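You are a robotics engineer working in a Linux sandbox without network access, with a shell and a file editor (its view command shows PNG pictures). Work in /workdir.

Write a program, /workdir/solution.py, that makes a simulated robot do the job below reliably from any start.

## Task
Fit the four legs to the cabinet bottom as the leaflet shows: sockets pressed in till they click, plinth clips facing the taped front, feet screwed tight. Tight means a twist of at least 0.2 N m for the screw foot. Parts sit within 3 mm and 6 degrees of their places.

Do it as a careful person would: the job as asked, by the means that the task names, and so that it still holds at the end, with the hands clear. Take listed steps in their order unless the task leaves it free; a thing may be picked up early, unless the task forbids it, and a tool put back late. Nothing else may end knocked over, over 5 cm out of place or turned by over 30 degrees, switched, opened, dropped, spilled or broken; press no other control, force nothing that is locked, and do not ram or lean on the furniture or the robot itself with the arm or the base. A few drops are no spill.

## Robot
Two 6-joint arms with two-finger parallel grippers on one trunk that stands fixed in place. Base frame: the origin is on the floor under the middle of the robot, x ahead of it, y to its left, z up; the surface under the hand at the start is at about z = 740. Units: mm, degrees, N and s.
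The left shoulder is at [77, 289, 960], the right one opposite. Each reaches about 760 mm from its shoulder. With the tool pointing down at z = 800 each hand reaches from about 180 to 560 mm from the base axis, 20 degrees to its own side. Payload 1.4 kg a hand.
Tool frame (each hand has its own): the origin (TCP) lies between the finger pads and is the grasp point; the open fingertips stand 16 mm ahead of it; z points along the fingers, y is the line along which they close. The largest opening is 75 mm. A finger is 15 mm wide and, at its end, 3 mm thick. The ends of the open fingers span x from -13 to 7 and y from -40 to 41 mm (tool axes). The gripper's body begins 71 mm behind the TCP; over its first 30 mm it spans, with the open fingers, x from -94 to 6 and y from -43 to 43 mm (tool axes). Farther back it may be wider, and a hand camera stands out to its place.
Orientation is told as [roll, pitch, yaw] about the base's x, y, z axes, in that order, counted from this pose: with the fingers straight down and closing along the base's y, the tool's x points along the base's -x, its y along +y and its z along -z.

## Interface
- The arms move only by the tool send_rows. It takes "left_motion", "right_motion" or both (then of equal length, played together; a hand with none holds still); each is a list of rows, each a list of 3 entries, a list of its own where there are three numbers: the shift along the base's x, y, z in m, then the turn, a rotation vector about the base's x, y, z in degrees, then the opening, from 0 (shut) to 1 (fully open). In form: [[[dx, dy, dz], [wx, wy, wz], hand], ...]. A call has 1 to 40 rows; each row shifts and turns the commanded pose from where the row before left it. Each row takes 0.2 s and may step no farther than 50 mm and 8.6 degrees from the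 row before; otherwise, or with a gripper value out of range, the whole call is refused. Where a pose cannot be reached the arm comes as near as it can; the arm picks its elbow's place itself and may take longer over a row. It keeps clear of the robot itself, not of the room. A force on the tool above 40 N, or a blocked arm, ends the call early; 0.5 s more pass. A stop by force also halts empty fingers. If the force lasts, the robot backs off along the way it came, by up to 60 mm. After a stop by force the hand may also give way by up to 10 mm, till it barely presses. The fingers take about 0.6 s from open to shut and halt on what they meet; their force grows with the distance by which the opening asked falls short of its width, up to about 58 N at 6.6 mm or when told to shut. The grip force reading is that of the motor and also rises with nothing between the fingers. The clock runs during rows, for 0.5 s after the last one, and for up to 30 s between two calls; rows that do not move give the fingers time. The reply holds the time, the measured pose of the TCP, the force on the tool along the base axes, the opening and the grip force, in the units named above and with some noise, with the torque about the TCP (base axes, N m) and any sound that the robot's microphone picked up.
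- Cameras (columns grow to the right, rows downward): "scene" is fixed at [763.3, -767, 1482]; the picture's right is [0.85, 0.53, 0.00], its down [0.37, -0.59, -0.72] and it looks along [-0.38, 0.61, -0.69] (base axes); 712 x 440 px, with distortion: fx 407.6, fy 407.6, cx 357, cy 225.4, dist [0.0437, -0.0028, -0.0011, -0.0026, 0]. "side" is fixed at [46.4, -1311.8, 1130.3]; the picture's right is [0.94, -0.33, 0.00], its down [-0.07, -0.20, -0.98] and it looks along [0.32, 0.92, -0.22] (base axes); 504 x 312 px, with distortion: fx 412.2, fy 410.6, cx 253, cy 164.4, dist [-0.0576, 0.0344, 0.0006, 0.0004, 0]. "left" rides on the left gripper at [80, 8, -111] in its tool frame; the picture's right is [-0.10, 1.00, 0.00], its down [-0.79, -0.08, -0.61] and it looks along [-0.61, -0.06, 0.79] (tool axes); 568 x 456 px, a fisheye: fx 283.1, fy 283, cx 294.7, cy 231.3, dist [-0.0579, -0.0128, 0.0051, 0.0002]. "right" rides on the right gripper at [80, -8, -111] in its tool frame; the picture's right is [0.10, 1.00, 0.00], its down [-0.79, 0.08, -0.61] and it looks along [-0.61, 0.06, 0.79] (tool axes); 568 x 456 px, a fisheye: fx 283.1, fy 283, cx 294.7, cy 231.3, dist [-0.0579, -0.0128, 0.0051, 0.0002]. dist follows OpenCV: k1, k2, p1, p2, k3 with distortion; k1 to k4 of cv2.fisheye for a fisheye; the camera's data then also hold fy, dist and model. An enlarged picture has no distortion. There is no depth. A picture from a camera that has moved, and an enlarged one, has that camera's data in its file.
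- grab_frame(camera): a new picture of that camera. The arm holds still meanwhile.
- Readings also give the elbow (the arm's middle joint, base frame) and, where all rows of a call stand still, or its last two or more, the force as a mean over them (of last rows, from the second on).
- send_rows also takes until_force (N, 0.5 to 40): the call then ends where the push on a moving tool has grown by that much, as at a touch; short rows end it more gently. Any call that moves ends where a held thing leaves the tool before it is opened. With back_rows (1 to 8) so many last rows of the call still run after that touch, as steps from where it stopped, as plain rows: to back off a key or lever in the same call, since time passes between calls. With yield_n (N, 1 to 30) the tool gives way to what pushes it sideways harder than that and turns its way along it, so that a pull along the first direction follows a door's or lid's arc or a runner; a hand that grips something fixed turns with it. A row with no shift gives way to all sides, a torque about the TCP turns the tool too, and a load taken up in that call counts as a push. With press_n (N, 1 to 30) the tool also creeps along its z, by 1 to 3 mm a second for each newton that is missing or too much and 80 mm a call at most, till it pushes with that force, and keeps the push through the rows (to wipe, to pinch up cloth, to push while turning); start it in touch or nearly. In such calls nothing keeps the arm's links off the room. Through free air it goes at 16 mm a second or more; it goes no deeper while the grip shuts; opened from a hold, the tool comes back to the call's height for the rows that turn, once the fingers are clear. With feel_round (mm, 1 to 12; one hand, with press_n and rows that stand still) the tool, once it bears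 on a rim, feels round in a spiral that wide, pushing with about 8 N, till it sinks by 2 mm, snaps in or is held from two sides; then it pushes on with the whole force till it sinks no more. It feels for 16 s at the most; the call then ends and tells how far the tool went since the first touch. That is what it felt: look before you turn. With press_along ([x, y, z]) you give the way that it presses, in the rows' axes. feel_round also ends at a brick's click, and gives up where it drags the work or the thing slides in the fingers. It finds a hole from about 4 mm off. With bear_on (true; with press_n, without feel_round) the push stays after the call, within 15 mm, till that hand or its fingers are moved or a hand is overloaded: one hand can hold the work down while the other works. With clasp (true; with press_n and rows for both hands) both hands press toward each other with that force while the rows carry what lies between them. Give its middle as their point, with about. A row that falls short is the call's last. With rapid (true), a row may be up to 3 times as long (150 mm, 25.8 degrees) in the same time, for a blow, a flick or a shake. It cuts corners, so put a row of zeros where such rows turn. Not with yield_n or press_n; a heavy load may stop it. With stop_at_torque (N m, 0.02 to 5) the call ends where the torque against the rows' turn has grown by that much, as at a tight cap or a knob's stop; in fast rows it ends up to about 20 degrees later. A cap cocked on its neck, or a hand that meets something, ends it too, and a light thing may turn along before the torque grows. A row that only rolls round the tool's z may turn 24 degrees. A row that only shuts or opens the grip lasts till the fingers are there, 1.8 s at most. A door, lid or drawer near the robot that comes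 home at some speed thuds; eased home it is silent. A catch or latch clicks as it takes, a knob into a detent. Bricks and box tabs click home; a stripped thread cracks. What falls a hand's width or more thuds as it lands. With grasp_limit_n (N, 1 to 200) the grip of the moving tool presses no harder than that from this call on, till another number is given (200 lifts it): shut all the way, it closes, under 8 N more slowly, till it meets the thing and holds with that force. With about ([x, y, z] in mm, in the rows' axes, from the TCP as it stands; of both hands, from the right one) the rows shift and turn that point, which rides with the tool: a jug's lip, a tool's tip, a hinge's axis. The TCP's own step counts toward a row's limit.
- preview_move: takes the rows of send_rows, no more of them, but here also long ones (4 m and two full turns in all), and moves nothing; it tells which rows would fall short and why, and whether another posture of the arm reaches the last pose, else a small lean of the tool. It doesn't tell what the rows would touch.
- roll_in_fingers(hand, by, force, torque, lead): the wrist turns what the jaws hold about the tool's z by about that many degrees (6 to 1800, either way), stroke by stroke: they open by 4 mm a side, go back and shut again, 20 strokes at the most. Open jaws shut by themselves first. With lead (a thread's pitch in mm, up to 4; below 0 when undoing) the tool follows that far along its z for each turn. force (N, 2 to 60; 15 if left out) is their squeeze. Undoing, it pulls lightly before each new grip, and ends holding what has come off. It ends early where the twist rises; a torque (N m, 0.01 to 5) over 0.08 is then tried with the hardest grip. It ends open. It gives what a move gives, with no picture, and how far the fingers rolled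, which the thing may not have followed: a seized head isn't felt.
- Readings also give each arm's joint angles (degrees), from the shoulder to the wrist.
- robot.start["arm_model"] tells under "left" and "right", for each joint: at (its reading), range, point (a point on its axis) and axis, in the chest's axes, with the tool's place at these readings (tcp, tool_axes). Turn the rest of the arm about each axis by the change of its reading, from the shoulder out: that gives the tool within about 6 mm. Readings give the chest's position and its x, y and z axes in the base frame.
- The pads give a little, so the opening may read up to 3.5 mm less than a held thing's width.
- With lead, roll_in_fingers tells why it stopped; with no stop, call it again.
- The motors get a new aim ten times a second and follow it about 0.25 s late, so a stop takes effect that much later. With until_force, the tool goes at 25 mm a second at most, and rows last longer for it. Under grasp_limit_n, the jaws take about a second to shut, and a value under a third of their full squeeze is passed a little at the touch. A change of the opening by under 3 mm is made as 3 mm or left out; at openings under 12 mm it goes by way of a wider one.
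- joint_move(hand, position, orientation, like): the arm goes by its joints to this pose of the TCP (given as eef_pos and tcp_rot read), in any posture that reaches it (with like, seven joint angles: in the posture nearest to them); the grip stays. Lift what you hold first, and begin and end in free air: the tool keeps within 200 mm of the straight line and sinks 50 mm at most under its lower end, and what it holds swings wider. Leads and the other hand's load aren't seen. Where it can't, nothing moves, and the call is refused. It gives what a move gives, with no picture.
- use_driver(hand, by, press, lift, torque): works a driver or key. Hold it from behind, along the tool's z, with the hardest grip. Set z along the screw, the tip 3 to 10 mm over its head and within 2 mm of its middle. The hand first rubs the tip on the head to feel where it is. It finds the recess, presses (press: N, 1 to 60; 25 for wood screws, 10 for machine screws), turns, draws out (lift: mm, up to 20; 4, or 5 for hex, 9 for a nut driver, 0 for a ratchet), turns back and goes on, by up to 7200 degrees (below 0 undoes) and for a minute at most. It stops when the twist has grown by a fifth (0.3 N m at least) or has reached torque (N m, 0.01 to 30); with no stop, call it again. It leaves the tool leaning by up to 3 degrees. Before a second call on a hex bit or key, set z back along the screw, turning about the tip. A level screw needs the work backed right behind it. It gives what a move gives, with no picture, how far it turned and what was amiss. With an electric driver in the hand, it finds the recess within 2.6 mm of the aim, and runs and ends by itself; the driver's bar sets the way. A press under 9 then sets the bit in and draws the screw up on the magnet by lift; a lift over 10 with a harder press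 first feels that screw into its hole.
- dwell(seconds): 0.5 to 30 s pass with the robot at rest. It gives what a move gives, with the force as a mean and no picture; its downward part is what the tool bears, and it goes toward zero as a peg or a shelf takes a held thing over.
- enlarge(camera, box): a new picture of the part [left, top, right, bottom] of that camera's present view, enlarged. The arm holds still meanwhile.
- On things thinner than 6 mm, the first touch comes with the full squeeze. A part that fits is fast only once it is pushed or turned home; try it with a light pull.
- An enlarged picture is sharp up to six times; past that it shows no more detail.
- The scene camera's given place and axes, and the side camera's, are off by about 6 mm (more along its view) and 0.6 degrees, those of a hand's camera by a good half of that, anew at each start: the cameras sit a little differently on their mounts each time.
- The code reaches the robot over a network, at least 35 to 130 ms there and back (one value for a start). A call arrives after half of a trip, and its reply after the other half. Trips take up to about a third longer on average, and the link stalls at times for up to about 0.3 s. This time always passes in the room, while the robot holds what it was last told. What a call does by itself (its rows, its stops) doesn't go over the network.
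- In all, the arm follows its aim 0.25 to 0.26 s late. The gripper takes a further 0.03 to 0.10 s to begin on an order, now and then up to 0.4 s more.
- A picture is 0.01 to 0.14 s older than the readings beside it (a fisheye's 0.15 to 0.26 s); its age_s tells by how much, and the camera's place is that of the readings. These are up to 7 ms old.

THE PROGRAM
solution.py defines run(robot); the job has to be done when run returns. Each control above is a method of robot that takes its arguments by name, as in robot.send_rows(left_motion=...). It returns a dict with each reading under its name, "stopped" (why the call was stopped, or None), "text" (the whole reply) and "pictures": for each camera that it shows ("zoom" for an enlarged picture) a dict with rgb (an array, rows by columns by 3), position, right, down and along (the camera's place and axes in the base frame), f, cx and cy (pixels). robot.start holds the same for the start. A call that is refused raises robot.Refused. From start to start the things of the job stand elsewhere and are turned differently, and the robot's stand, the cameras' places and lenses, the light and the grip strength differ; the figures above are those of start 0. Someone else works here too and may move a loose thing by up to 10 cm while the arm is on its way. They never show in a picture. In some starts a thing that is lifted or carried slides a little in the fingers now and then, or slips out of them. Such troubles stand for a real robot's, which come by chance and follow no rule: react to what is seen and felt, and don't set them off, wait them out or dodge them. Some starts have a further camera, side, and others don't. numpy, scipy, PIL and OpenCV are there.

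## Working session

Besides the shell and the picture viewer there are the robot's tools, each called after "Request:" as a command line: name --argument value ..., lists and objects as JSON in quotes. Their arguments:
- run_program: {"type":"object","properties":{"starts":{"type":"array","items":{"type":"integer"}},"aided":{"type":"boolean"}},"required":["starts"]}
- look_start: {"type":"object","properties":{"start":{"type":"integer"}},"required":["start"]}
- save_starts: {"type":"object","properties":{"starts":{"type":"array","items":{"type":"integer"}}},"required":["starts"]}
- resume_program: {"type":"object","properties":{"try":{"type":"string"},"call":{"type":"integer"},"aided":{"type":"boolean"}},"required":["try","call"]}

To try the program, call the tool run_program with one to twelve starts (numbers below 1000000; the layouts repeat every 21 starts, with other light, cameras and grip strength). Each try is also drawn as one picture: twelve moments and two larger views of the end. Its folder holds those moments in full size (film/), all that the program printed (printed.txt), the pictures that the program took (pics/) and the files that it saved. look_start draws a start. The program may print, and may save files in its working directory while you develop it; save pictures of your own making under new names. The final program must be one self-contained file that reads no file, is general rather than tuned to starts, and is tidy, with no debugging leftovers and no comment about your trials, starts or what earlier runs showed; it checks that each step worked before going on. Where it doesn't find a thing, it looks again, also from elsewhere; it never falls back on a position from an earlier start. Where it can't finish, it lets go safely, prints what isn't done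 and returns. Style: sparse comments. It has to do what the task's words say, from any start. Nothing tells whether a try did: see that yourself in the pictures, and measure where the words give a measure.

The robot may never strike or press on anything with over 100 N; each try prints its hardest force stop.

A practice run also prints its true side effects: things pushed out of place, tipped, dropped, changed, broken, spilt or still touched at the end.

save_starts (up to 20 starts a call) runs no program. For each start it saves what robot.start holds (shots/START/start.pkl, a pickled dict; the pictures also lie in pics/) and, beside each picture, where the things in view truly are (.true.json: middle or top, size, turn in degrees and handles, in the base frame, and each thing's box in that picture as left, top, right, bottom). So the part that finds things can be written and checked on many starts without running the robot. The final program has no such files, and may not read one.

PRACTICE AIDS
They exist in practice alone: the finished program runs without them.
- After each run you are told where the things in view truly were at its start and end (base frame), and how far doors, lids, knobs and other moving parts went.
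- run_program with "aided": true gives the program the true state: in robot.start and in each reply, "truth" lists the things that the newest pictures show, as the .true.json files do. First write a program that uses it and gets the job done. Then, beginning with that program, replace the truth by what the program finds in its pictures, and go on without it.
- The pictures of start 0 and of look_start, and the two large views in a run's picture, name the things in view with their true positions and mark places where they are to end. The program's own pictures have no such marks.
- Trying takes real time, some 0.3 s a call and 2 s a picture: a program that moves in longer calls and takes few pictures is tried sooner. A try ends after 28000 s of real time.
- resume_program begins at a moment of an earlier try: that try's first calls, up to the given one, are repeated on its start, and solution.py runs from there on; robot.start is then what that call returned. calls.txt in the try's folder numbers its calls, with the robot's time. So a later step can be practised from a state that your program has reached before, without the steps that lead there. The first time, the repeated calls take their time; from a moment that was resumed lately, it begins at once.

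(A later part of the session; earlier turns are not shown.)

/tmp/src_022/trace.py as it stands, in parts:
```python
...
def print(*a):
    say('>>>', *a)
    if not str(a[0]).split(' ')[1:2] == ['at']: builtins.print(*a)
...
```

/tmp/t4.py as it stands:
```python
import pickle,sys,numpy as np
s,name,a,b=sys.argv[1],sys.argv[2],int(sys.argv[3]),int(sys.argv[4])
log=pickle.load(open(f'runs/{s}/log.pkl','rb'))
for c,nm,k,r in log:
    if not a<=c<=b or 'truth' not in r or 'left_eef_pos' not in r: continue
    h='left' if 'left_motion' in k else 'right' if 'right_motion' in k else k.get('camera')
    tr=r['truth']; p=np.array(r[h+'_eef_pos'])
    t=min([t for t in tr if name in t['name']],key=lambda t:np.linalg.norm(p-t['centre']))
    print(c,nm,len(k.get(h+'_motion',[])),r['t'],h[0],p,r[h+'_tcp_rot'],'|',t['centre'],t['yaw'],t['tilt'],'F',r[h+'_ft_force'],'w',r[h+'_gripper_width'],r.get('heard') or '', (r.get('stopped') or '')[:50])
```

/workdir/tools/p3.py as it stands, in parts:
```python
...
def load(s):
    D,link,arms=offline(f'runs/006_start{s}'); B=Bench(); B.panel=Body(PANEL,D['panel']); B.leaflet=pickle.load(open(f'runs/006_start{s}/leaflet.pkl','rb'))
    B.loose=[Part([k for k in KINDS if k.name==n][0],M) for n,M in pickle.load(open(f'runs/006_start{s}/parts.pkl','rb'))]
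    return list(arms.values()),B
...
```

```bash
cd /workdir && python3 - <<'E'
import pickle,numpy as np,glob,collections
K=collections.Counter()
for d in sorted(glob.glob('/workdir/runs/0[12]*_start*')):
    try: log=pickle.load(open(d+'/log.pkl','rb'))
    except Exception: continue
    if not isinstance(log,list): continue
    t=0
    for c,n,k,r in log:
        for key in r: K[key]+=1
        ks=[key for key in r if 'reach' in key]
        if ks:
            h='left' if 'left_motion' in k else 'right'
            print(d[-11:],c,len(k[h+'_motion']),round(r['t']-t,1),h[0],r[h+'_eef_pos'],r[h+'_tcp_rot'],'stopped' if r['stopped'] else '',r[ks[0]][:130])
        t=r.get('t',t)
print(K)
E
```

```text
018_start21 464 30 2.4 l [552.5, 95.3, 900.5] [3.5, -46.9, 46.9]  row 7 (row 7: joint 4 at its end (1 is at the shoulder); short by 3.0 mm and 4.0 degrees)
022_start31 512 30 5.9 r [278.3, -62.9, 873.7] [-9.5, 35.1, 121.1]  row 26 (row 26: the arm would meet the robot's body; short by 32.0 mm and 0.0 degrees)
022_start35 134 12 1.0 l [266.4, -61.8, 790.9] [-4.3, -5.8, -0.8]  row 2 (row 2: the arm would meet the robot's body; short by 8.0 mm and 1.0 degrees)
022_start35 135 12 0.8 l [265.2, -62.8, 791.2] [-4.3, -5.8, -1.0]  row 1 (row 1: the arm would meet the robot's body; short by 22.0 mm and 3.0 degrees)
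022_start35 136 12 0.7 l [265.2, -62.8, 791.2] [-4.3, -5.8, -1.0]  row 1 (row 1: the arm would meet the robot's body; short by 25.0 mm and 4.0 degrees)
022_start35 167 12 1.4 l [266.9, 128.6, 779.3] [-4.9, -2.7, -0.7]  row 4 (row 4: the arm would meet the robot's body; short by 9.0 mm and 2.0 degrees)
022_start35 371 7 1.4 l [232.5, -274.1, 827.0] [-2.3, -39.6, -71.7]  row 4 (row 4: the arm would meet the robot's body; short by 8.0 mm and 0.0 degrees)
Counter({'stopped': 14956, 'truth': 14956, 't': 11805, 'left_eef_pos': 11805, 'left_tcp_rot': 11805, 'left_ft_force': 11805, 'left_ft_torque': 11805, 'left_gripper_width': 11805, 'left_grip_force': 11805, 'left_joint angles': 11805, 'left_elbow': 11805, 'right_eef_pos': 11805, 'right_tcp_rot': 11805, 'right_ft_force': 11805, 'right_ft_torque': 11805, 'right_gripper_width': 11805, 'right_grip_force': 11805, 'right_joint angles': 11805, 'right_elbow': 11805, 'chest position': 11805, 'chest axes': 11805, 'left_mean force': 7617, 'right_mean force': 7617, "left joints allow a turn about the tool's z of": 6398, "right joints allow a turn about the tool's z of": 5407, 'stops so far': 2680, 'taken': 1569, 'heard': 119, 'stopped in row 4 (left hand)': 47, '2.03 times; it has an f, cx and cy of its own': 18, '2.77 times; it has an f, cx and cy of its own': 18, '2.73 times; it has an f, cx and cy of its own': 16, '2.05 times; it has an f, cx and cy of its own': 16, '2.37 times; it has an f, cx and cy of its own': 14, '2.29 times; it has an f, cx and cy of its own': 14, '2.27 times; it has an f, cx and cy of its own': 13, '2.79 times; it has an f, cx and cy of its own': 13, '2.90 times; it has an f, cx and cy of its own': 13, '3.28 times; it has an f, cx and cy of its own': 13, '2.63 times; it has an f, cx and cy of its own': 13, '2.58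 times; it has an f, cx and cy of its own': 12, '2.40 times; it has an f, cx and cy of its own': 12, '2.74 times; it has an f, cx and cy of its own': 12, '2.19 times; it has an f, cx and cy of its own': 12, '2.00 times; it has an f, cx and cy of its own': 12, '3.30 times; it has an f, cx and cy of its own': 12, '2.81 times; it has an f, cx and cy of its own': 11, '2.34 times; it has an f, cx and cy of its own': 11, '3.22 times; it has an f, cx and cy of its own': 11, '2.26 times; it has an f, cx and cy of its own': 11, '2.46 times; it has an f, cx and cy of its own': 11, '2.13 times; it has an f, cx and cy of its own': 11, '2.06 times; it has an f, cx and cy of its own': 11, '2.02 times; it has an f, cx and cy of its own': 11, '3.21 times; it has an f, cx and cy of its own': 11, '2.68 times; it has an f, cx and cy of its own': 10, '2.36 times; it has an f, cx and cy of its own': 10, '2.66 times; it has an f, cx and cy of its own': 10, '2.70 times; it has an f, cx and cy of its own': 10, '2.55 times; it has an f, cx and cy of its own': 10, '2.65 times; it has an f, cx and cy of its own': 10, '1.90 times; it has an f, cx and cy of its own': 10, '1.83 times; it has an f, cx and cy of its own': 10, '2.76 times; it has an f, cx and cy of its own': 10, '3.33 times; it has an f, cx and cy of its own': 10, '3.31 times; it has an f, cx and cy of its own': 10, '2.57 times; it has an f, cx and cy of its own': 10, '3.15 times; it has an f, cx and cy of its own': 10, '1.95 times; it has an f, cx and cy of its own': 10, '2.43 times; it has an f, cx and cy of its own': 10, '2.28 times; it has an f, cx and cy of its own': 10, '3.52 times; it has an f, cx and cy of its own': 10, '2.60 times; it has an f, cx and cy of its own': 10, '2.80 times; it has an f, cx and cy of its own': 9, '2.62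 times; it has an f, cx and cy of its own': 9, '2.71 times; it has an f, cx and cy of its own': 9, 'stopped in row 4 (right hand)': 9, '2.82 times; it has an f, cx and cy of its own': 9, '2.45 times; it has an f, cx and cy of its own': 9, '2.17 times; it has an f, cx and cy of its own': 9, '2.14 times; it has an f, cx and cy of its own': 9, '2.54 times; it has an f, cx and cy of its own': 9, '2.61 times; it has an f, cx and cy of its own': 9, '3.01 times; it has an f, cx and cy of its own': 9, '2.47 times; it has an f, cx and cy of its own': 9, '2.22 times; it has an f, cx and cy of its own': 9, '2.20 times; it has an f, cx and cy of its own': 9, '3.41 times; it has an f, cx and cy of its own': 9, '2.86 times; it has an f, cx and cy of its own': 9, '3.16 times; it has an f, cx and cy of its own': 9, '3.35 times; it has an f, cx and cy of its own': 9, '2.30 times; it has an f, cx and cy of its own': 8, '3.39 times; it has an f, cx and cy of its own': 8, '2.38 times; it has an f, cx and cy of its own': 8, '2.93 times; it has an f, cx and cy of its own': 8, '2.84 times; it has an f, cx and cy of its own': 8, '2.88 times; it has an f, cx and cy of its own': 8, '1.87 times; it has an f, cx and cy of its own': 8, '3.04 times; it has an f, cx and cy of its own': 8, '2.24 times; it has an f, cx and cy of its own': 8, '1.31 times; it has an f, cx and cy of its own': 8, '2.25 times; it has an f, cx and cy of its own': 8, '2.08 times; it has an f, cx and cy of its own': 8, '3.09 times; it has an f, cx and cy of its own': 8, '1.94 times; it has an f, cx and cy of its own': 8, '2.12 times; it has an f, cx and cy of its own': 8, '2.98 times; it has an f, cx and cy of its own': 8, '3.19 times; it has an f, cx and cy of its own': 8, '2.31 times; it has an f, cx and cy of its own': 8, '2.59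 times; it has an f, cx and cy of its own': 8, '3.53 times; it has an f, cx and cy of its own': 8, '3.20 times; it has an f, cx and cy of its own': 7, '3.29 times; it has an f, cx and cy of its own': 7, '2.41 times; it has an f, cx and cy of its own': 7, '2.35 times; it has an f, cx and cy of its own': 7, 'stopped in row 5 (left hand)': 7, '2.83 times; it has an f, cx and cy of its own': 7, '2.52 times; it has an f, cx and cy of its own': 7, '2.49 times; it has an f, cx and cy of its own': 7, '2.44 times; it has an f, cx and cy of its own': 7, '2.33 times; it has an f, cx and cy of its own': 7, '2.23 times; it has an f, cx and cy of its own': 7, '1.79 times; it has an f, cx and cy of its own': 7, 'stopped in row 18 (right hand)': 7, '2.32 times; it has an f, cx and cy of its own': 7, '2.78 times; it has an f, cx and cy of its own': 7, '1.89 times; it has an f, cx and cy of its own': 7, '2.15 times; it has an f, cx and cy of its own': 7, '2.10 times; it has an f, cx and cy of its own': 7, '2.56 times; it has an f, cx and cy of its own': 7, '1.98 times; it has an f, cx and cy of its own': 7, '3.06 times; it has an f, cx and cy of its own': 7, '1.88 times; it has an f, cx and cy of its own': 7, '2.50 times; it has an f, cx and cy of its own': 7, '3.56 times; it has an f, cx and cy of its own': 7, '2.39 times; it has an f, cx and cy of its own': 7, '3.27 times; it has an f, cx and cy of its own': 6, '2.67 times; it has an f, cx and cy of its own': 6, '3.03 times; it has an f, cx and cy of its own': 6, '2.85 times; it has an f, cx and cy of its own': 6, '2.72 times; it has an f, cx and cy of its own': 6, '3.38 times; it has an f, cx and cy of its own': 6, '1.35 times; it has an f, cx and cy of its own': 6, '3.26 times; it has an f, cx and cy of its own': 6, '2.95 times; it has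 an f, cx and cy of its own': 6, '2.42 times; it has an f, cx and cy of its own': 6, '2.75 times; it has an f, cx and cy of its own': 6, '2.51 times; it has an f, cx and cy of its own': 6, '2.09 times; it has an f, cx and cy of its own': 6, '1.92 times; it has an f, cx and cy of its own': 6, '3.10 times; it has an f, cx and cy of its own': 6, '2.48 times; it has an f, cx and cy of its own': 6, '2.21 times; it has an f, cx and cy of its own': 6, '2.04 times; it has an f, cx and cy of its own': 6, '2.96 times; it has an f, cx and cy of its own': 6, 'left hand out of reach, approached as far as the arm can': 6, '3.17 times; it has an f, cx and cy of its own': 6, '3.13 times; it has an f, cx and cy of its own': 6, 'stopped in row 27 (right hand)': 6, '3.23 times; it has an f, cx and cy of its own': 6, '1.81 times; it has an f, cx and cy of its own': 6, '3.37 times; it has an f, cx and cy of its own': 6, 'stopped in row 26 (left hand)': 6, '3.12 times; it has an f, cx and cy of its own': 6, '3.46 times; it has an f, cx and cy of its own': 6, '1.53 times; it has an f, cx and cy of its own': 6, '2.92 times; it has an f, cx and cy of its own': 5, '2.94 times; it has an f, cx and cy of its own': 5, '2.53 times; it has an f, cx and cy of its own': 5, '1.32 times; it has an f, cx and cy of its own': 5, '1.91 times; it has an f, cx and cy of its own': 5, '1.82 times; it has an f, cx and cy of its own': 5, '3.25 times; it has an f, cx and cy of its own': 5, '3.34 times; it has an f, cx and cy of its own': 5, '1.96 times; it has an f, cx and cy of its own': 5, '1.68 times; it has an f, cx and cy of its own': 5, '3.08 times; it has an f, cx and cy of its own': 5, '2.87 times; it has an f, cx and cy of its own': 5, '3.07 times; it has an f, cx and cy of its own': 5, '1.99 times; it has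 an f, cx and cy of its own': 5, '2.18 times; it has an f, cx and cy of its own': 5, '1.45 times; it has an f, cx and cy of its own': 5, '1.25 times; it has an f, cx and cy of its own': 5, '1.26 times; it has an f, cx and cy of its own': 5, '2.16 times; it has an f, cx and cy of its own': 5, '1.16 times; it has an f, cx and cy of its own': 5, '1.50 times; it has an f, cx and cy of its own': 5, '2.91 times; it has an f, cx and cy of its own': 5, '2.99 times; it has an f, cx and cy of its own': 5, '2.07 times; it has an f, cx and cy of its own': 5, '1.74 times; it has an f, cx and cy of its own': 5, '1.60 times; it has an f, cx and cy of its own': 5, '3.05 times; it has an f, cx and cy of its own': 5, '1.84 times; it has an f, cx and cy of its own': 5, 'stopped in row 7 (left hand)': 5, '3.55 times; it has an f, cx and cy of its own': 4, '2.97 times; it has an f, cx and cy of its own': 4, '3.00 times; it has an f, cx and cy of its own': 4, '2.01 times; it has an f, cx and cy of its own': 4, 'stopped in row 24 (left hand)': 4, '1.75 times; it has an f, cx and cy of its own': 4, '1.80 times; it has an f, cx and cy of its own': 4, '1.72 times; it has an f, cx and cy of its own': 4, '3.57 times; it has an f, cx and cy of its own': 4, '3.32 times; it has an f, cx and cy of its own': 4, '1.56 times; it has an f, cx and cy of its own': 4, '3.40 times; it has an f, cx and cy of its own': 4, '1.63 times; it has an f, cx and cy of its own': 4, 'stopped in row 17 (right hand)': 4, 'stopped in row 22 (left hand)': 4, 'stopped in row 24 (right hand)': 4, 'stopped in row 23 (right hand)': 4, '3.24 times; it has an f, cx and cy of its own': 4, '1.18 times; it has an f, cx and cy of its own': 4, '1.64 times; it has an f, cx and cy of its own': 4, 'stopped in row 20 (right hand)': 4, 'stopped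 in row 31 (left hand)': 4, '2.89 times; it has an f, cx and cy of its own': 4, '2.64 times; it has an f, cx and cy of its own': 4, '3.50 times; it has an f, cx and cy of its own': 4, '3.44 times; it has an f, cx and cy of its own': 4, '1.67 times; it has an f, cx and cy of its own': 4, 'stopped in row 23 (left hand)': 4, 'stopped in row 25 (left hand)': 4, '3.58 times; it has an f, cx and cy of its own': 4, '1.08 times; it has an f, cx and cy of its own': 4, '2.69 times; it has an f, cx and cy of its own': 3, '3.14 times; it has an f, cx and cy of its own': 3, '1.22 times; it has an f, cx and cy of its own': 3, '1.13 times; it has an f, cx and cy of its own': 3, '3.51 times; it has an f, cx and cy of its own': 3, '1.78 times; it has an f, cx and cy of its own': 3, '3.80 times; it has an f, cx and cy of its own': 3, '3.02 times; it has an f, cx and cy of its own': 3, '1.41 times; it has an f, cx and cy of its own': 3, '1.29 times; it has an f, cx and cy of its own': 3, '1.46 times; it has an f, cx and cy of its own': 3, '1.20 times; it has an f, cx and cy of its own': 3, '1.55 times; it has an f, cx and cy of its own': 3, '1.43 times; it has an f, cx and cy of its own': 3, 'stopped in row 19 (left hand)': 3, '3.36 times; it has an f, cx and cy of its own': 3, '1.24 times; it has an f, cx and cy of its own': 3, '1.69 times; it has an f, cx and cy of its own': 3, '2.11 times; it has an f, cx and cy of its own': 3, '1.21 times; it has an f, cx and cy of its own': 3, '1.37 times; it has an f, cx and cy of its own': 3, '1.39 times; it has an f, cx and cy of its own': 3, '1.04 times; it has an f, cx and cy of its own': 3, '1.70 times; it has an f, cx and cy of its own': 3, '1.47 times; it has an f, cx and cy of its own': 3, '1.58 times; it has an f, cx and cy of its own': 3, '1.86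 times; it has an f, cx and cy of its own': 3, '3.68 times; it has an f, cx and cy of its own': 3, '1.54 times; it has an f, cx and cy of its own': 3, '1.77 times; it has an f, cx and cy of its own': 3, '3.47 times; it has an f, cx and cy of its own': 3, '3.43 times; it has an f, cx and cy of its own': 3, '3.54 times; it has an f, cx and cy of its own': 2, 'stopped in row 6 (left hand)': 2, '1.71 times; it has an f, cx and cy of its own': 2, '3.91 times; it has an f, cx and cy of its own': 2, '3.81 times; it has an f, cx and cy of its own': 2, '3.63 times; it has an f, cx and cy of its own': 2, '3.67 times; it has an f, cx and cy of its own': 2, '3.69 times; it has an f, cx and cy of its own': 2, '3.64 times; it has an f, cx and cy of its own': 2, '1.85 times; it has an f, cx and cy of its own': 2, '1.97 times; it has an f, cx and cy of its own': 2, '1.19 times; it has an f, cx and cy of its own': 2, '1.76 times; it has an f, cx and cy of its own': 2, 'stopped in row 33 (right hand)': 2, '3.18 times; it has an f, cx and cy of its own': 2, '1.05 times; it has an f, cx and cy of its own': 2, '1.48 times; it has an f, cx and cy of its own': 2, 'stopped in row 33 (left hand)': 2, '1.38 times; it has an f, cx and cy of its own': 2, '1.49 times; it has an f, cx and cy of its own': 2, '3.85 times; it has an f, cx and cy of its own': 2, '1.33 times; it has an f, cx and cy of its own': 2, 'stopped in row 10 (right hand)': 2, 'stopped in row 31 (right hand)': 2, 'stopped in row 10 (left hand)': 2, 'stopped in row 9 (left hand)': 2, '1.17 times; it has an f, cx and cy of its own': 2, '1.65 times; it has an f, cx and cy of its own': 2, 'stopped in row 28 (right hand)': 2, '1.14 times; it has an f, cx and cy of its own': 2, '1.40 times; it has an f, cx and cy of its own': 2, 'stopped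 in row 19 (right hand)': 2, 'stopped in row 5 (right hand)': 2, '3.45 times; it has an f, cx and cy of its own': 2, 'stopped in row 25 (right hand)': 2, '1.11 times; it has an f, cx and cy of its own': 2, '1.66 times; it has an f, cx and cy of its own': 2, '1.12 times; it has an f, cx and cy of its own': 2, '3.61 times; it has an f, cx and cy of its own': 2, '1.10 times; it has an f, cx and cy of its own': 2, '1.23 times; it has an f, cx and cy of its own': 2, 'stopped in row 14 (left hand)': 2, 'stopped in row 28 (left hand)': 2, '1.28 times; it has an f, cx and cy of its own': 2, 'stopped in row 12 (left hand)': 2, '3.75 times; it has an f, cx and cy of its own': 2, '3.48 times; it has an f, cx and cy of its own': 2, '1.93 times; it has an f, cx and cy of its own': 2, 'stopped in row 29 (right hand)': 2, '3.11 times; it has an f, cx and cy of its own': 2, 'stopped in row 1 (right hand)': 1, 'stopped in row 15 (left hand)': 1, '3.76 times; it has an f, cx and cy of its own': 1, '3.82 times; it has an f, cx and cy of its own': 1, '3.77 times; it has an f, cx and cy of its own': 1, '3.83 times; it has an f, cx and cy of its own': 1, '4.32 times; it has an f, cx and cy of its own': 1, '4.28 times; it has an f, cx and cy of its own': 1, '3.59 times; it has an f, cx and cy of its own': 1, '3.70 times; it has an f, cx and cy of its own': 1, '1.15 times; it has an f, cx and cy of its own': 1, '3.62 times; it has an f, cx and cy of its own': 1, '4.21 times; it has an f, cx and cy of its own': 1, 'stopped in row 35 (right hand)': 1, 'stopped in row 36 (left hand)': 1, '4.53 times; it has an f, cx and cy of its own': 1, 'stopped in row 6 (right hand)': 1, 'stopped in row 40 (left hand)': 1, '4.82 times; it has an f, cx and cy of its own': 1, '0.70 times; it has an f, cx and cy of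 its own': 1, '4.03 times; it has an f, cx and cy of its own': 1, 'stopped in row 20 (left hand)': 1, 'stopped in row 8 (left hand)': 1, '3.78 times; it has an f, cx and cy of its own': 1, 'stopped in row 35 (left hand)': 1, 'stopped in row 34 (left hand)': 1, '3.93 times; it has an f, cx and cy of its own': 1, '3.90 times; it has an f, cx and cy of its own': 1, '5.47 times; it has an f, cx and cy of its own': 1, '1.59 times; it has an f, cx and cy of its own': 1, '3.94 times; it has an f, cx and cy of its own': 1, '1.36 times; it has an f, cx and cy of its own': 1, 'stopped in row 32 (left hand)': 1, 'stopped in row 22 (right hand)': 1, '1.61 times; it has an f, cx and cy of its own': 1, '3.60 times; it has an f, cx and cy of its own': 1, '3.97 times; it has an f, cx and cy of its own': 1, '4.38 times; it has an f, cx and cy of its own': 1, '1.03 times; it has an f, cx and cy of its own': 1, 'stopped in row 11 (right hand)': 1, 'stopped in row 27 (left hand)': 1, 'stopped in row 26 (right hand)': 1, '3.71 times; it has an f, cx and cy of its own': 1, 'stopped in row 39 (right hand)': 1, 'stopped in row 40 (right hand)': 1, 'stopped in row 18 (left hand)': 1, '1.09 times; it has an f, cx and cy of its own': 1, '3.79 times; it has an f, cx and cy of its own': 1, '3.89 times; it has an f, cx and cy of its own': 1, 'stopped in row 30 (right hand)': 1, '3.99 times; it has an f, cx and cy of its own': 1, '1.42 times; it has an f, cx and cy of its own': 1, '1.34 times; it has an f, cx and cy of its own': 1, 'stopped in row 16 (right hand)': 1, '1.44 times; it has an f, cx and cy of its own': 1, '3.42 times; it has an f, cx and cy of its own': 1, 'right hand out of reach, approached as far as the arm can': 1, '3.95 times; it has an f, cx and cy of its own': 1, '1.52 times; it has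 an f, cx and cy of its own': 1, '4.08 times; it has an f, cx and cy of its own': 1, '4.11 times; it has an f, cx and cy of its own': 1, 'stopped in row 13 (right hand)': 1, '3.72 times; it has an f, cx and cy of its own': 1, 'stopped in row 13 (left hand)': 1, '1.73 times; it has an f, cx and cy of its own': 1, '3.65 times; it has an f, cx and cy of its own': 1, 'stopped in row 34 (right hand)': 1})
```

```bash
cd /workdir && cat src/f_plan.py; python3 /tmp/t4.py 022_start35 socket 128 150 | cut -c1-200; awk '$1>=128 && $1<=150' runs/022_start35/dev.txt | cut -c1-200
```

```text
# ---------------------------------------------------------------- grasps and plans

FINGER_POINTS = np.array([(x, y, z + 1.1) for z, edge, *faces in FINGER_SECTIONS[1:] for y in faces
                          for x in np.linspace(edge, 6, int((6 - edge) / 24) + 2)])
BODY_POINTS = np.array([*itertools.product(np.linspace(-98, 9, 5), np.linspace(-47, 47, 5), (-60,)),
                        *itertools.product((-98, -45, 9), (-47, 0, 47), (-90,)),
                        *itertools.product((15, 40, 62), (-16, 16), (-108,)),
                        *((x, y, z) for x, z in ((70, -120), (90, -102), (106, -124), (85, -139)) for y in (-23, 0, 23)),
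                        *(circle(34, -170, 6) - 44 * EX)])
EYE = np.array([80.0, 0, -111])
HOVER = 45.0
NEVER = 1e6
STEP_COST = 10.0


def hand_points(opening):
    """Points on the outside of the hand, in tool axes."""
    finger = FINGER_POINTS + EY * opening / 2
    return np.vstack([finger, finger * (1, -1, 1), BODY_POINTS])


class Grasp:
    """The tool's pose in a part's frame; only a final grasp leaves the part free to be fitted."""

    def __init__(self, pose, width, opening, final=True, cost=0.0):
        self.pose, self.width, self.opening, self.final, self.cost = pose, width, opening, final, cost
        self.points = apply(pose, hand_points(opening))

    def moved(self, pose):
        return Grasp(pose, self.width, self.opening, self.final, self.cost)


def hold(point, heading, tilt, pad=(-3, 0, 0)):
    """The tool's pose that lays this spot of the pads beside a point of the part."""
    return tool_pose(point, heading * DEG, tilt * DEG) @ frame(-np.array(pad, float))


def tip_depth(tilt):
    """How far the fingertips reach under the point they hold."""
    points = apply(hold((0, 0, 0), 0, tilt), FINGER_POINTS)
    return -points[abs(points[:, 0]) < 40, 2].min()


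def all_grasps(kind):
    """For round parts only one line of closing is listed, as they may be taken at any spin."""
    upright, steep = np.arange(-50, 61, 5), np.r_[-140:-55:5, 60:141:5]
    grasps = []

    def add(width, opening, headings, tilts, point, final=True, cost=0.0, **options):
        for heading, tilt in itertools.product(headings, tilts):
            where = point(tilt) if callable(point) else point
            grasps.append(Grasp(hold(where, heading, tilt, **options), width, opening, final, cost))

    if kind is SOCKET:
        add(38.1, 56, range(30, 360, 60), np.r_[-50:101:5], lambda tilt: (0, 0, 7 + tip_depth(tilt)))
        add(38.1, 56, range(30, 360, 60), np.r_[37:91:3], (0, 0, 22), cost=1.0, pad=(-1, 0, 7))
        add(52, 68, (90, 270), range(-180, 180, 10), (0, 0, 3), False, 2)
        add(66, 75, (0, 180), range(-180, 180, 10), (0, 0, 3), False, 4)
    elif kind is TUBE:
        # The hexagon has to show in the camera.
        add(32, 56, [0], upright[upright >= 10], (0, 0, 62))
        add(32, 56, [0], upright[upright < 10], (0, 0, 62), cost=2)
        add(32, 56, [0], np.r_[35:66:5], (0, 0, 60), cost=0.3, pad=(-1, 0, 5))
        add(32, 56, [0], np.r_[-55:-30:5], (0, 0, 60), cost=2, pad=(-1, 0, 5))
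        add(32, 56, [0], steep, (0, 0, 46), False, 0.5, pad=(-1, 0, 5))
    elif kind is CLIP:
        add(41.4, 60, (70, 90, 110, 250, 270, 290), upright, lambda tilt: (0, 0, 4 + tip_depth(tilt)))
        add(52.6, 70, (0, 180), upright, lambda tilt: (0, -5.6, 4 + tip_depth(tilt)), cost=1.5)
        add(41.4, 60, (90, 270), steep, (0, 0, 10), False, 1)
        add(52.6, 70, (0, 180), steep, (0, -5.6, 10), False, 2)
    else:
        add(57.2, 75, [0], upright, (0, 0, 41))
        add(57.2, 75, [0], steep, (0, 0, 39), False, 0.5)
        add(37.4, 60, [0], np.r_[-180:-119:10, 120:171:10], (0, 0, 8), False, 1)

    def clear(grasp):
        inside = apply(inv(grasp.pose), kind.filling)
        fingers = min(FINGERS[side].distance(inside - EY * side * grasp.width / 2).min() for side in (-1, 1))
        return fingers > -0.5 and PALM.distance(inside).min() > 4

    return [grasp for grasp in grasps if clear(grasp)]


def all_pushes(side):
    """Ways to turn a fitted clip with the shut fingertips, clear of the foot and in plain sight.

    They bear on this side's wing of the plate, at its end or from behind, or on the other wing's face.
    """
    hand, foot = finger_shape((-1, 1)), frame(EZ * (SEAT_Z[FOOT] - SEAT_Z[CLIP]))
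    tips = hand.filling(2)
    tips = tips[tips[:, 2] > -20]
    leg = [circle(r, z, 24) for r, z in ((21, 0), (21, 20), (16, 35), (18.7, 55), (18.7, 70), (28.6, 88), (28.6, 99))]
    leg = np.vstack([*leg, box(-2, 2, -32, -28, 0, 20)])
    marks = CLIP.shape.points[CLIP.shape.points[:, 1] < -15]
    contacts = [((side * 23, -30.5, 8), -side * EX, 0), ((side * 19, -27, 8), -EY, 2), ((-side * 17, -33, 8), EY, 2)]
    pushes = []
    tilts = np.r_[-40:41:10, 45:61:5]
    for (spot, way, cost), heading, tilt, roll in itertools.product(contacts, range(0, 360, 10), tilts, range(-28, 29, 14)):
        M = tool_pose(spot, heading * DEG, tilt * DEG) @ turn(EX, roll * DEG) @ frame(-11 * EZ)
        P = apply(M, tips) - spot
        M[:3, 3] -= way * (P @ way)[(abs(P @ np.cross(EZ, way)) < 3) & (P[:, 2] < 12)].max()
        inside, eye = apply(inv(M), leg), apply(M, EYE)
        if min(hand.distance(inside).min(), PALM.distance(inside).min() - 3) > 4:
            hidden = FOOT.shape.hides(apply(inv(foot), eye), apply(inv(foot), marks), 2)
            hidden |= hand.hides(EYE, apply(inv(M), marks))
            hidden |= TUBE.shape.hides(eye + 25 * EZ, marks + 25 * EZ)
            pushes.append(Grasp(M, 0, 0, cost=cost + 10 * hidden.mean()))
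    return pushes


SEAT_Z = {SOCKET: 0.0, TUBE: 4.0, CLIP: 27.5, FOOT: 82.0}
GRASPS = {kind: all_grasps(kind) for kind in KINDS}
PUSH_GAP = 9 * DEG
ENTRY = {SOCKET: 10.0, TUBE: 23.5, CLIP: 72.5, FOOT: 18.0}      # heights over the seat at the first touch
FIRST_TWIST = 40 * DEG


def is_round(kind):
    return kind in (TUBE, FOOT)


def seats(kind, leg, panel):
    """The poses in which a part is fitted at a leg."""
    count = kind.fold or 24
    return np.array([panel.pose @ level(*leg, SEAT_Z[kind], 2 * np.pi * i / count) for i in range(count)])


class Bench:
    """What is known of the things on the table."""

    def __init__(self):
        self.panel = self.leaflet = None
        self.loose, self.fitted = [], {}

    def parts(self, *but):
        return [part for part in [*self.loose, *self.fitted.values()] if part not in but]

    def bodies(self, *but):
        return [self.panel] + self.parts(*but)

    def missing(self, kind):
        return kind.count - sum(part.kind is kind for part in self.parts())

    def whereabouts(self, kind):
        """Where a part of this kind is likeliest to lie."""
        return next((part for part in self.loose if part.kind is kind), self.panel).pose

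    def on_panel(self):
        return [part for part in self.parts() if (abs(apply(inv(self.panel.pose), part.middle())[:2]) < (132, 150)).all()]

    def move_panel(self, pose):
        """Takes what is on the panel along, and tells how far its corners go."""
        change, corners = pose @ inv(self.panel.pose), apply(self.panel.pose, PANEL.corners)
        for body in [*self.on_panel(), self.panel]:
            body.pose = change @ body.pose
        return np.linalg.norm(apply(change, corners) - corners, axis=1).max()

    def seat_of(self, part, leg):
        """Of the poses that a part may have at this leg, the one nearest to its own."""
        return min(seats(part.kind, leg, self.panel), key=lambda seat: norm(seat[:3, :3] - part.pose[:3, :3]))

    def miss(self, part, leg):
        """How far a part is from its seat: sideways, upward, in lean and in yaw."""
        step = offset(self.seat_of(part, leg), part.pose)
        return np.array([norm(step[:2]), step[2], lean_of(part.pose) / DEG, abs(step[5]) / DEG])

    def mishaps(self, part, leg):
        """Poses in which a part may have stayed on its way down a leg."""
        seat, kind = self.seat_of(part, leg), part.kind
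        spins = [turn(EZ, spin * DEG) for spin in range(0, 360, 45)]
        poses = [raised(seat, ENTRY[kind] * height) @ spin for height in (0, 0.5, 1) for spin in spins[:8 if kind is CLIP else 1]]
        if kind is FOOT:
            poses += [raised(seat, 14) @ spin @ turn(EX, lean * DEG) for spin in spins for lean in (20, 40)]
        return poses

    def away_from(self, pose):
        """The parts that aren't on the upright line through this pose."""
        return [part for part in self.parts() if norm(part.pose[:2, 3] - pose[:2, 3]) > 10]


class Relief:
    """A height map of what stands on the table, grown sideways by a margin."""

    CELL = 3.0
    ORIGIN = np.array([-60.0, -810.0])
    GRID = np.stack(np.meshgrid(np.arange(-60, 960, CELL), np.arange(-810, 810, CELL), indexing='ij'), -1).astype(np.float32)

    def __init__(self, bench, parts, margin=5, ground=None, floor=PANEL_Z + 1):
        x, y = np.moveaxis(self.GRID, -1, 0)
        heights = np.full(x.shape, floor, np.float32)
        if ground is not None:
            heights[np.hypot(x - ground[0], y - ground[1]) < 80] = min(ground[2], floor)
        if bench.panel and floor < PANEL_Z + 2:
            across, along = self.local(bench.panel.pose)
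            heights[(abs(across) < 132) & (abs(along) < 150)] = PANEL_Z
        if bench.leaflet is not None:
            ahead, aside = self.local(bench.leaflet)
            heights = np.where(abs(aside) < 216, np.maximum(heights, np.minimum(TABLE_Z + 1.8 * (ahead + 6), 1010)), heights)
        # The robot's beam and shoulders.
        heights[x < 175] = 880
        heights[np.hypot(x - 60, abs(y) - 300) < 70] = 1300
        for part in parts:
            points = apply(part.pose, np.r_[part.kind.filling, part.shape.points])
            np.maximum.at(heights, self.cells(points), points[:, 2])
        size = 2 * round(margin / self.CELL) + 1
        self.heights = cv2.dilate(np.float32(heights), cv2.getStructuringElement(cv2.MORPH_ELLIPSE, (size, size)))

    def local(self, pose):
        x, y = self.GRID[:, 0, 0, None] - pose[0, 3], self.GRID[0, :, 1] - pose[1, 3]
        return x * pose[0, 0] + y * pose[1, 0], x * pose[0, 1] + y * pose[1, 1]

    def cells(self, points):
        index = np.rint((points[..., :2] - self.ORIGIN) / self.CELL).astype(int)
        return index[..., 0].clip(0, self.GRID.shape[0] - 1), index[..., 1].clip(0, self.GRID.shape[1] - 1)

    def clearance(self, points):
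        """How high the lowest of each set of points is over what lies under it."""
        return (points[..., 2] - self.heights[self.cells(points)]).min(-1)


def grasp_costs(arm, poses, grasps, relief, rise=15):
    """The cost of each grasp at each pose of a part, with the hand coming straight down; NEVER where it can't be."""
    costs = np.full((len(poses), len(grasps)), NEVER, np.float32)
    holds, points = np.array([grasp.pose for grasp in grasps]), np.array([grasp.points for grasp in grasps], np.float32)
    batch = 12000 // len(grasps) + 1
    for first in range(0, len(poses), batch):
        tools = poses[first:first + batch, None] @ holds
        rows, columns = np.nonzero((tools[..., 2, 2] < -0.45) & (abs(tools[..., 2, 1]) < 0.5))
        tools = tools[rows, columns]
        room = np.minimum(arm.joints_for(tools)[1], arm.joints_for(frame(EZ * rise) @ tools)[1])
        rows, columns, tools, room = (each[room > 0] for each in (rows + first, columns, tools, room))
        M = np.float32(poses[rows])
        gap = relief.clearance(points[columns] @ M[:, :3, :3].transpose(0, 2, 1) + M[:, None, :3, 3])
        lean, roll = np.arccos(-tools[:, 2, 2].clip(-1, 1)), abs(tools[:, 2, 1])
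        cost = 40 / (room + 8) + 4 / (gap.clip(0, 12) + 0.5) + 1.5 * lean ** 2 + 3 * roll
        costs[rows, columns] = np.where(gap > 1.5, cost, NEVER)
    return costs


def spun(kind, pose, grasps):
    """Every way to take a part at this pose, each with the number of the listed grasp that it is a turned copy of."""
    if not is_round(kind):
        return list(enumerate(grasps))
    first = np.arctan2(pose[2, 1], pose[2, 0]) if abs(pose[2, 2]) < 0.95 else 0.0
    return [(i, grasp.moved(turn(EZ, first + spin) @ grasp.pose))
            for spin in np.arange(0, 360, 15) * DEG for i, grasp in enumerate(grasps)]


class Planner:
    """Finds the cheapest way to bring a part of one kind to a leg, by way of set-downs on the panel if need be.

    As a last resort a part is set down in the attitude of one of the given poses, and left to settle.
    """

    def __init__(self, arms, bench, kind, attitudes=()):
        self.arms, self.bench, self.panel, self.kind = arms, bench, bench.panel, kind
        self.grasps = GRASPS[kind]
        self.rests = [(rest, True) for rest in kind.rests[kind is SOCKET:2 if kind is TUBE else None]]
        self.rests += [(kind.resting(pose[:3, :3]), False) for pose in attitudes if not is_round(kind)]
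        self.relief = self.stations = self.groups = self.steady = self.table = None
        self.onwards = {}

    def at_seat(self, arm, leg, grasps):
        """The cost of fitting with each grasp, and the seat that it takes."""
        kind, poses = self.kind, seats(self.kind, leg, self.panel)
        relief = Relief(self.bench, self.bench.away_from(poses[0]))
        costs = grasp_costs(arm, poses, grasps, relief, ENTRY[kind] + 12)
        if kind is FOOT:
            costs = np.maximum(costs, grasp_costs(arm, poses @ turn(EZ, -FIRST_TWIST), grasps, relief, ENTRY[kind]))
        if kind is SOCKET:
            costs += 6 * (1 + (poses[:, None] @ np.array([grasp.pose for grasp in grasps]))[..., 2, 2])
        return costs.min(0) + [0 if grasp.final else NEVER for grasp in grasps], poses[costs.argmin(0)]

    def lay_out(self):
        """Lists the free places on the panel with every way to rest there, and what each grasp costs at each."""
        self.relief, stations, groups, steadies = Relief(self.bench, self.bench.parts()), [], [], []
        around = Relief(self.bench, self.bench.parts(), 14)
        for place in itertools.product((-90, -45, 0, 45, 90), (-105, -52, 0, 52, 105)):
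            holes = np.linalg.norm(np.array(LEGS) - place, axis=1).min()
            for rest, steady in self.rests:
                upright = abs(rest[2, 2]) > 0.99
                spins = np.arange(0, 360, 15 if upright and is_round(self.kind) else 360 if self.kind is CLIP else 180) * DEG
                for yaw in [0.0] if is_round(self.kind) and upright else np.arange(0, 360, 15) * DEG:
                    pose = self.panel.pose @ level(*place, 0, yaw) @ rest
                    points = apply(pose, self.kind.filling[::5])
                    if holes > 40 and around.heights[around.cells(points)].max() < PANEL_Z + 2:
                        groups += [len(stations)] * len(spins)
                        steadies += [steady] * len(spins)
                        stations += [pose @ turn(EZ, spin) for spin in spins]
        self.stations, self.groups = np.array(stations).reshape(-1, 4, 4), np.array(groups, int)
        self.steady = np.array(steadies, bool)
        own = np.array([grasp.cost for grasp in self.grasps])
        self.table = {arm: grasp_costs(arm, self.stations, self.grasps, self.relief) + own for arm in self.arms}

    def onward(self, leg):
        """What the rest of the way costs from each station, and from each grasp by way of a station."""
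        if leg in self.onwards:
            return self.onwards[leg]
        if self.table is None:
            self.lay_out()
        copies = spun(self.kind, np.eye(4), self.grasps)
        held = {arm: np.full(len(self.grasps), NEVER) for arm in self.arms}
        for arm in self.arms:
            np.minimum.at(held[arm], [i for i, _ in copies], self.at_seat(arm, leg, [grasp for _, grasp in copies])[0])
        for _ in range(4):
            costs = np.min([(self.table[arm] + held[arm]).min(1) for arm in self.arms], 0)
            best = np.full(len(costs), NEVER)
            np.minimum.at(best, self.groups, costs)
            rest = best[self.groups] + STEP_COST + 3 * (abs(self.stations[:, 2, 2]) < 0.7) + 25 * ~self.steady
            by_station = {arm: (self.table[arm] + rest[:, None]).min(0, initial=NEVER) for arm in self.arms}
            held = {arm: np.minimum(held[arm], by_station[arm]) for arm in self.arms}
        self.onwards[leg] = rest, by_station
        return rest, by_station

    def ways(self, part, leg, obstacles):
        """(cost, arm, grasp) for each way to pick the part up for this leg."""
        copies = spun(self.kind, part.pose, self.grasps)
        relief = Relief(self.bench, obstacles, ground=(*part.middle()[:2], part.corners()[:, 2].min()))
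        options = []
        for arm in self.arms:
            costs = grasp_costs(arm, part.pose[None], [grasp for _, grasp in copies], relief)[0]
            usable = [(cost + grasp.cost, i, grasp) for cost, (i, grasp) in zip(costs, copies) if cost < NEVER]
            if usable:
                direct = self.at_seat(arm, leg, [grasp for *_, grasp in usable])[0]
                options += [(arm, *each, fitting) for each, fitting in zip(usable, direct)]
        if options and min(cost + fitting for _, cost, _, _, fitting in options) > 1.2 * STEP_COST:
            by_station = self.onward(leg)[1]
            options = [(arm, cost, i, grasp, min(fitting, by_station[arm][i])) for arm, cost, i, grasp, fitting in options]
        return [(cost + rest, arm, grasp) for arm, cost, _, grasp, rest in options if cost + rest < NEVER]

    def destination(self, arm, grasp, leg):
        """Where to put a held part: (its pose there, whether that is the seat, whether it will stay so), or None."""
        (direct,), (seat,) = self.at_seat(arm, leg, [grasp])
        if direct < STEP_COST:
            return seat, True, True
        rest = self.onward(leg)[0]
        spin = np.arctan2(-grasp.pose[0, 1], grasp.pose[1, 1]) if is_round(self.kind) else 0.0
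        poses = self.stations @ turn(EZ, -spin)
        costs = grasp_costs(arm, poses, [grasp], self.relief)[:, 0] + rest
        if min(direct, costs.min(initial=NEVER)) >= NEVER:
            return None
        if direct <= costs.min(initial=NEVER):
            return seat, True, True
        return poses[costs.argmin()], False, self.steady[costs.argmin()]

    def stroke(self, seat, preferred):
        """How to turn a foot far in one go: (arm, grasp, first yaw, last yaw), the yaws counted from the seat's."""
        step = 5 * DEG
        poses = np.array([raised(seat, -4) @ turn(EZ, step * i) for i in range(72)])
        grasps = [grasp for grasp in self.grasps if grasp.final]
        relief, options = Relief(self.bench, self.bench.away_from(seat), 9), []
        leans = np.array([1 + grasp.pose[2, 2] for grasp in grasps])
        for arm in self.arms:
            costs = grasp_costs(arm, poses, grasps, relief, 30)
            for most, bonus in ((3.5, 10), (NEVER, 0)):
                runs = np.zeros(len(grasps))
                for i in range(144):
                    runs = (runs + 1) * (costs[i % 72] < most)
                    merits = np.minimum(runs, 40) + bonus + 4 * (arm is preferred) - 8 * leans
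                    j = np.where(runs > 4, merits, -NEVER).argmax()
                    if runs[j] > 4:
                        options.append((merits[j], arm, grasps[j], step * i, step * (i - min(runs[j], 46) + 2)))
        if not options:
            raise Trouble('no room to turn the foot')
        return max(options, key=lambda option: option[0])[1:]


    def pushes(self, clip, leg, side):
        """(cost, arm, push, the same drawn back and outward) for each way to turn a clip from this side."""
        pushes = all_pushes(side)
        outward = [frame(12 * unit(apply(push.pose, (-15, 0, -20)) * (1, 1, 0))) for push in pushes]
        starts = [push.moved(turn(EZ, side * PUSH_GAP) @ out @ push.pose) for push, out in zip(pushes, outward)]
        poses = np.array([clip.pose, self.bench.seat_of(clip, leg)])
        whole, others = Relief(self.bench, self.bench.parts()), Relief(self.bench, self.bench.away_from(clip.pose))
        options = []
        for arm in self.arms:
            costs = grasp_costs(arm, poses, pushes, others).max(0) + grasp_costs(arm, poses[:1], starts, whole, 30)[0]
            options += [(cost + push.cost, arm, push, start) for cost, push, start in zip(costs, pushes, starts) if cost < NEVER]
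        return options
128 send_rows 4 259.0 l [480.4 434.7 818.7] [-0.2, -9.7, 0.2] | [480.0, 427.0, 802.0] -88.0 0 F [-2.7, -0.3, -1.7] w 37.0  
129 send_rows 20 263.6 l [271.  -58.7 815.5] [-4.5, -4.6, 0.0] | [283.0, -45.0, 794.0] -88.0 1 F [-0.5, -0.3, 0.2] w 37.0  
131 send_rows 4 265.4 l [266.8 -62.9 803.7] [-4.8, -5.3, -0.4] | [280.0, -49.0, 782.0] -89.0 0 F [0.9, -0.5, 0.5] w 37.0  
132 send_rows 6 267.2 l [265.2 -63.8 797.1] [-4.9, -5.5, -0.9] | [279.0, -49.0, 776.0] -89.0 0 F [1.1, 0.0, 3.6] w 37.0  
133 send_rows 4 268.5 l [265.3 -63.1 792.8] [-4.5, -5.7, -0.9] | [279.0, -49.0, 773.0] -89.0 1 F [0.8, -1.1, 7.4] w 37.0  
134 send_rows 12 269.5 l [266.4 -61.8 790.9] [-4.3, -5.8, -0.8] | [279.0, -49.0, 772.0] -89.0 1 F [-1.2, -0.7, 12.9] w 37.0  
135 send_rows 12 270.3 l [265.2 -62.8 791.2] [-4.3, -5.8, -1.0] | [279.0, -49.0, 772.0] -89.0 1 F [0.3, -0.4, 11.3] w 37.0  
136 send_rows 12 271.0 l [265.2 -62.8 791.2] [-4.3, -5.8, -1.0] | [279.0, -49.0, 772.0] -89.0 1 F [0.9, 0.4, 11.6] w 37.0  
137 send_rows 11 274.0 l [258.8 -42.9 821.5] [-0.3, -4.1, -1.1] | [279.0, -46.0, 775.0] -89.0 10 F [0.2, 0.3, -1.0] w 56.2  
139 send_rows 19 278.8 l [266.6 -49.2 840.2] [-5.3, -18.8, -60.1] | [279.0, -46.0, 775.0] -89.0 10 F [0.1, 0.7, 1.1] w 56.2  
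141 send_rows 2 280.2 l [268.  -55.  840.7] [-5.8, -18.9, -60.2] | [279.0, -46.0, 775.0] -89.0 10 F [-0.1, 1.9, 0.1] w 56.2  
142 send_rows 7 282.3 l [265.7 -57.7 797.7] [-6.3, -18.9, -60.1] | [279.0, -46.0, 775.0] -89.0 10 F [1.1, 0.4, 0.3] w 56.2  
143 send_rows 2 283.5 l [266.4 -57.3 796.9] [-5.9, -18.8, -60.2] | [279.0, -46.0, 775.0] -89.0 10 F [-0.9, 1.2, 1.9] w 37.0  
144 send_rows 4 284.9 l [267.9 -55.1 827.3] [-6.0, -18.9, -60.1] | [278.0, -46.0, 805.0] -90.0 10 F [-0.4, 0.1, -0.2] w 37.0  
145 send_rows 7 287.0 l [271.8 -59.3 818.3] [-2.8, -9.5, -60.0] | [284.0, -46.0, 797.0] -88.0 0 F [0.4, -0.4, 0.3] w 37.0  
147 send_rows 4 288.7 l [266.5 -62.  801.4] [-2.9, -8.9, -61.2] | [278.0, -48.0, 781.0] -89.0 1 F [0.2, -0.5, -0.3] w 37.0  
148 send_rows 5 290.2 l [268.6 -62.1 795.9] [-2.9, -9.2, -61.0] | [279.0, -49.0, 776.0] -89.0 0 F [1.0, -1.2, 3.3] w 37.0  
149 send_rows 4 291.7 l [268.1 -61.8 792.1] [-3.1, -8.9, -60.9] | [280.0, -49.0, 773.0] -89.0 1 F [2.7, -4.0, 6.4] w 37.0  
150 send_rows 12 294.7 l [267.6 -62.2 787.4] [-3.1, -9.0, -60.9] | [280.0, -49.0, 767.0] -89.0 0 F [-1.9, 1.8, 1.4] w 37.0 snap 
 128  259  dest (True, True, '(299.2 -75.4 758.0 y91.9 l0.0)', 'l(297 -75 780 h2 t5 r-0 room83)') cpu 0.0
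 130  264  load False [ 0.  -0.2  1.1  0.1  0.3 -0. ] 0.90 TRUE d[-16.6  27.5   0.7] y-88.0 t1
 130  264  seat [-3.6 -1.5 -0.4  0.   0.  -0.7] 0.94 [-2.5 -2.6  0.1  0.1 -0.1 -0.7]
 133  268  sink True [ 0.4  0.4 15.1 -0.  -0.1  0.1] -> [-0.7  0.5  4.3  0.3 -0.5 -0.3] calls 2 F[ 0.8 -1.1  7.4] T0.03 w37.0
 136  271  press False (-92.1 108.0 2.3 y-1.1 l0.9) F[ 0.9  0.4 11.6] T0.07 w37.0
 136  271  release (-92.1 108.0 2.3 y-1.1 l0.9) F[ 0.9  0.4 11.6] T0.07 w37.0
 138  274  fitted True [-3.5  1.9  8.7 -9.6 -2.  -0.5] 0.94 TRUE d[-16.4  26.   -0. ] y-89.0 t10
 138  274  choose (295.7 -73.4 766.7 y91.3 l9.8) l(293 -67 788 h-59 t14 r-3 room114) w38 cpu 0.0
 140  279  loose [ 0.2 -1.6 -0.8 -0.1 -0.  -0.2] 0.91 TRUE d[-16.6  27.6   0.8] y-89.0 t10
 140  279  choose (295.9 -75.0 765.8 y91.1 l10.0) l(294 -69 787 h-59 t14 r-3 room114) w38 cpu 0.1
 142  282  reach True [-1.4 -1.2  1.5 -0.2  0.3 -0.1]
 143  284  squeeze True F[-0.9  1.2  1.9] T0.00 w37.0
 144  285  dest (True, True, '(299.2 -75.4 758.0 y91.9 l0.0)', 'l(298 -73 781 h-58 t5 r-0 room84)') cpu 0.0
 146  287  load False [-0.4 -0.3  1.  -0.1 -0.2 -0.2] 0.74 TRUE d[-15.6  28.8   0.1] y-88.0 t0
 146  287  seat [-3.8 -1.1  0.8  0.   0.  -0.8] 0.71 [-2.5 -2.4  0.7  0.   0.  -0.8]
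 149  292  sink True [-0.6 -0.4 12.7  0.3  0.1 -0. ] -> [-0.5 -1.   3.4  0.1  0.4  0. ] calls 2 F[ 2.7 -4.   6.4] T0.01 w37.0
 150  295    ! None snap
 150  295  press True (-93.8 108.0 -0.6 y-0.8 l0.3) F[-1.9  1.8  1.4] T0.01 w37.0
 150  295  release (-93.8 108.0 -0.6 y-0.8 l0.3) F[-1.9  1.8  1.4] T0.01 w37.0
```

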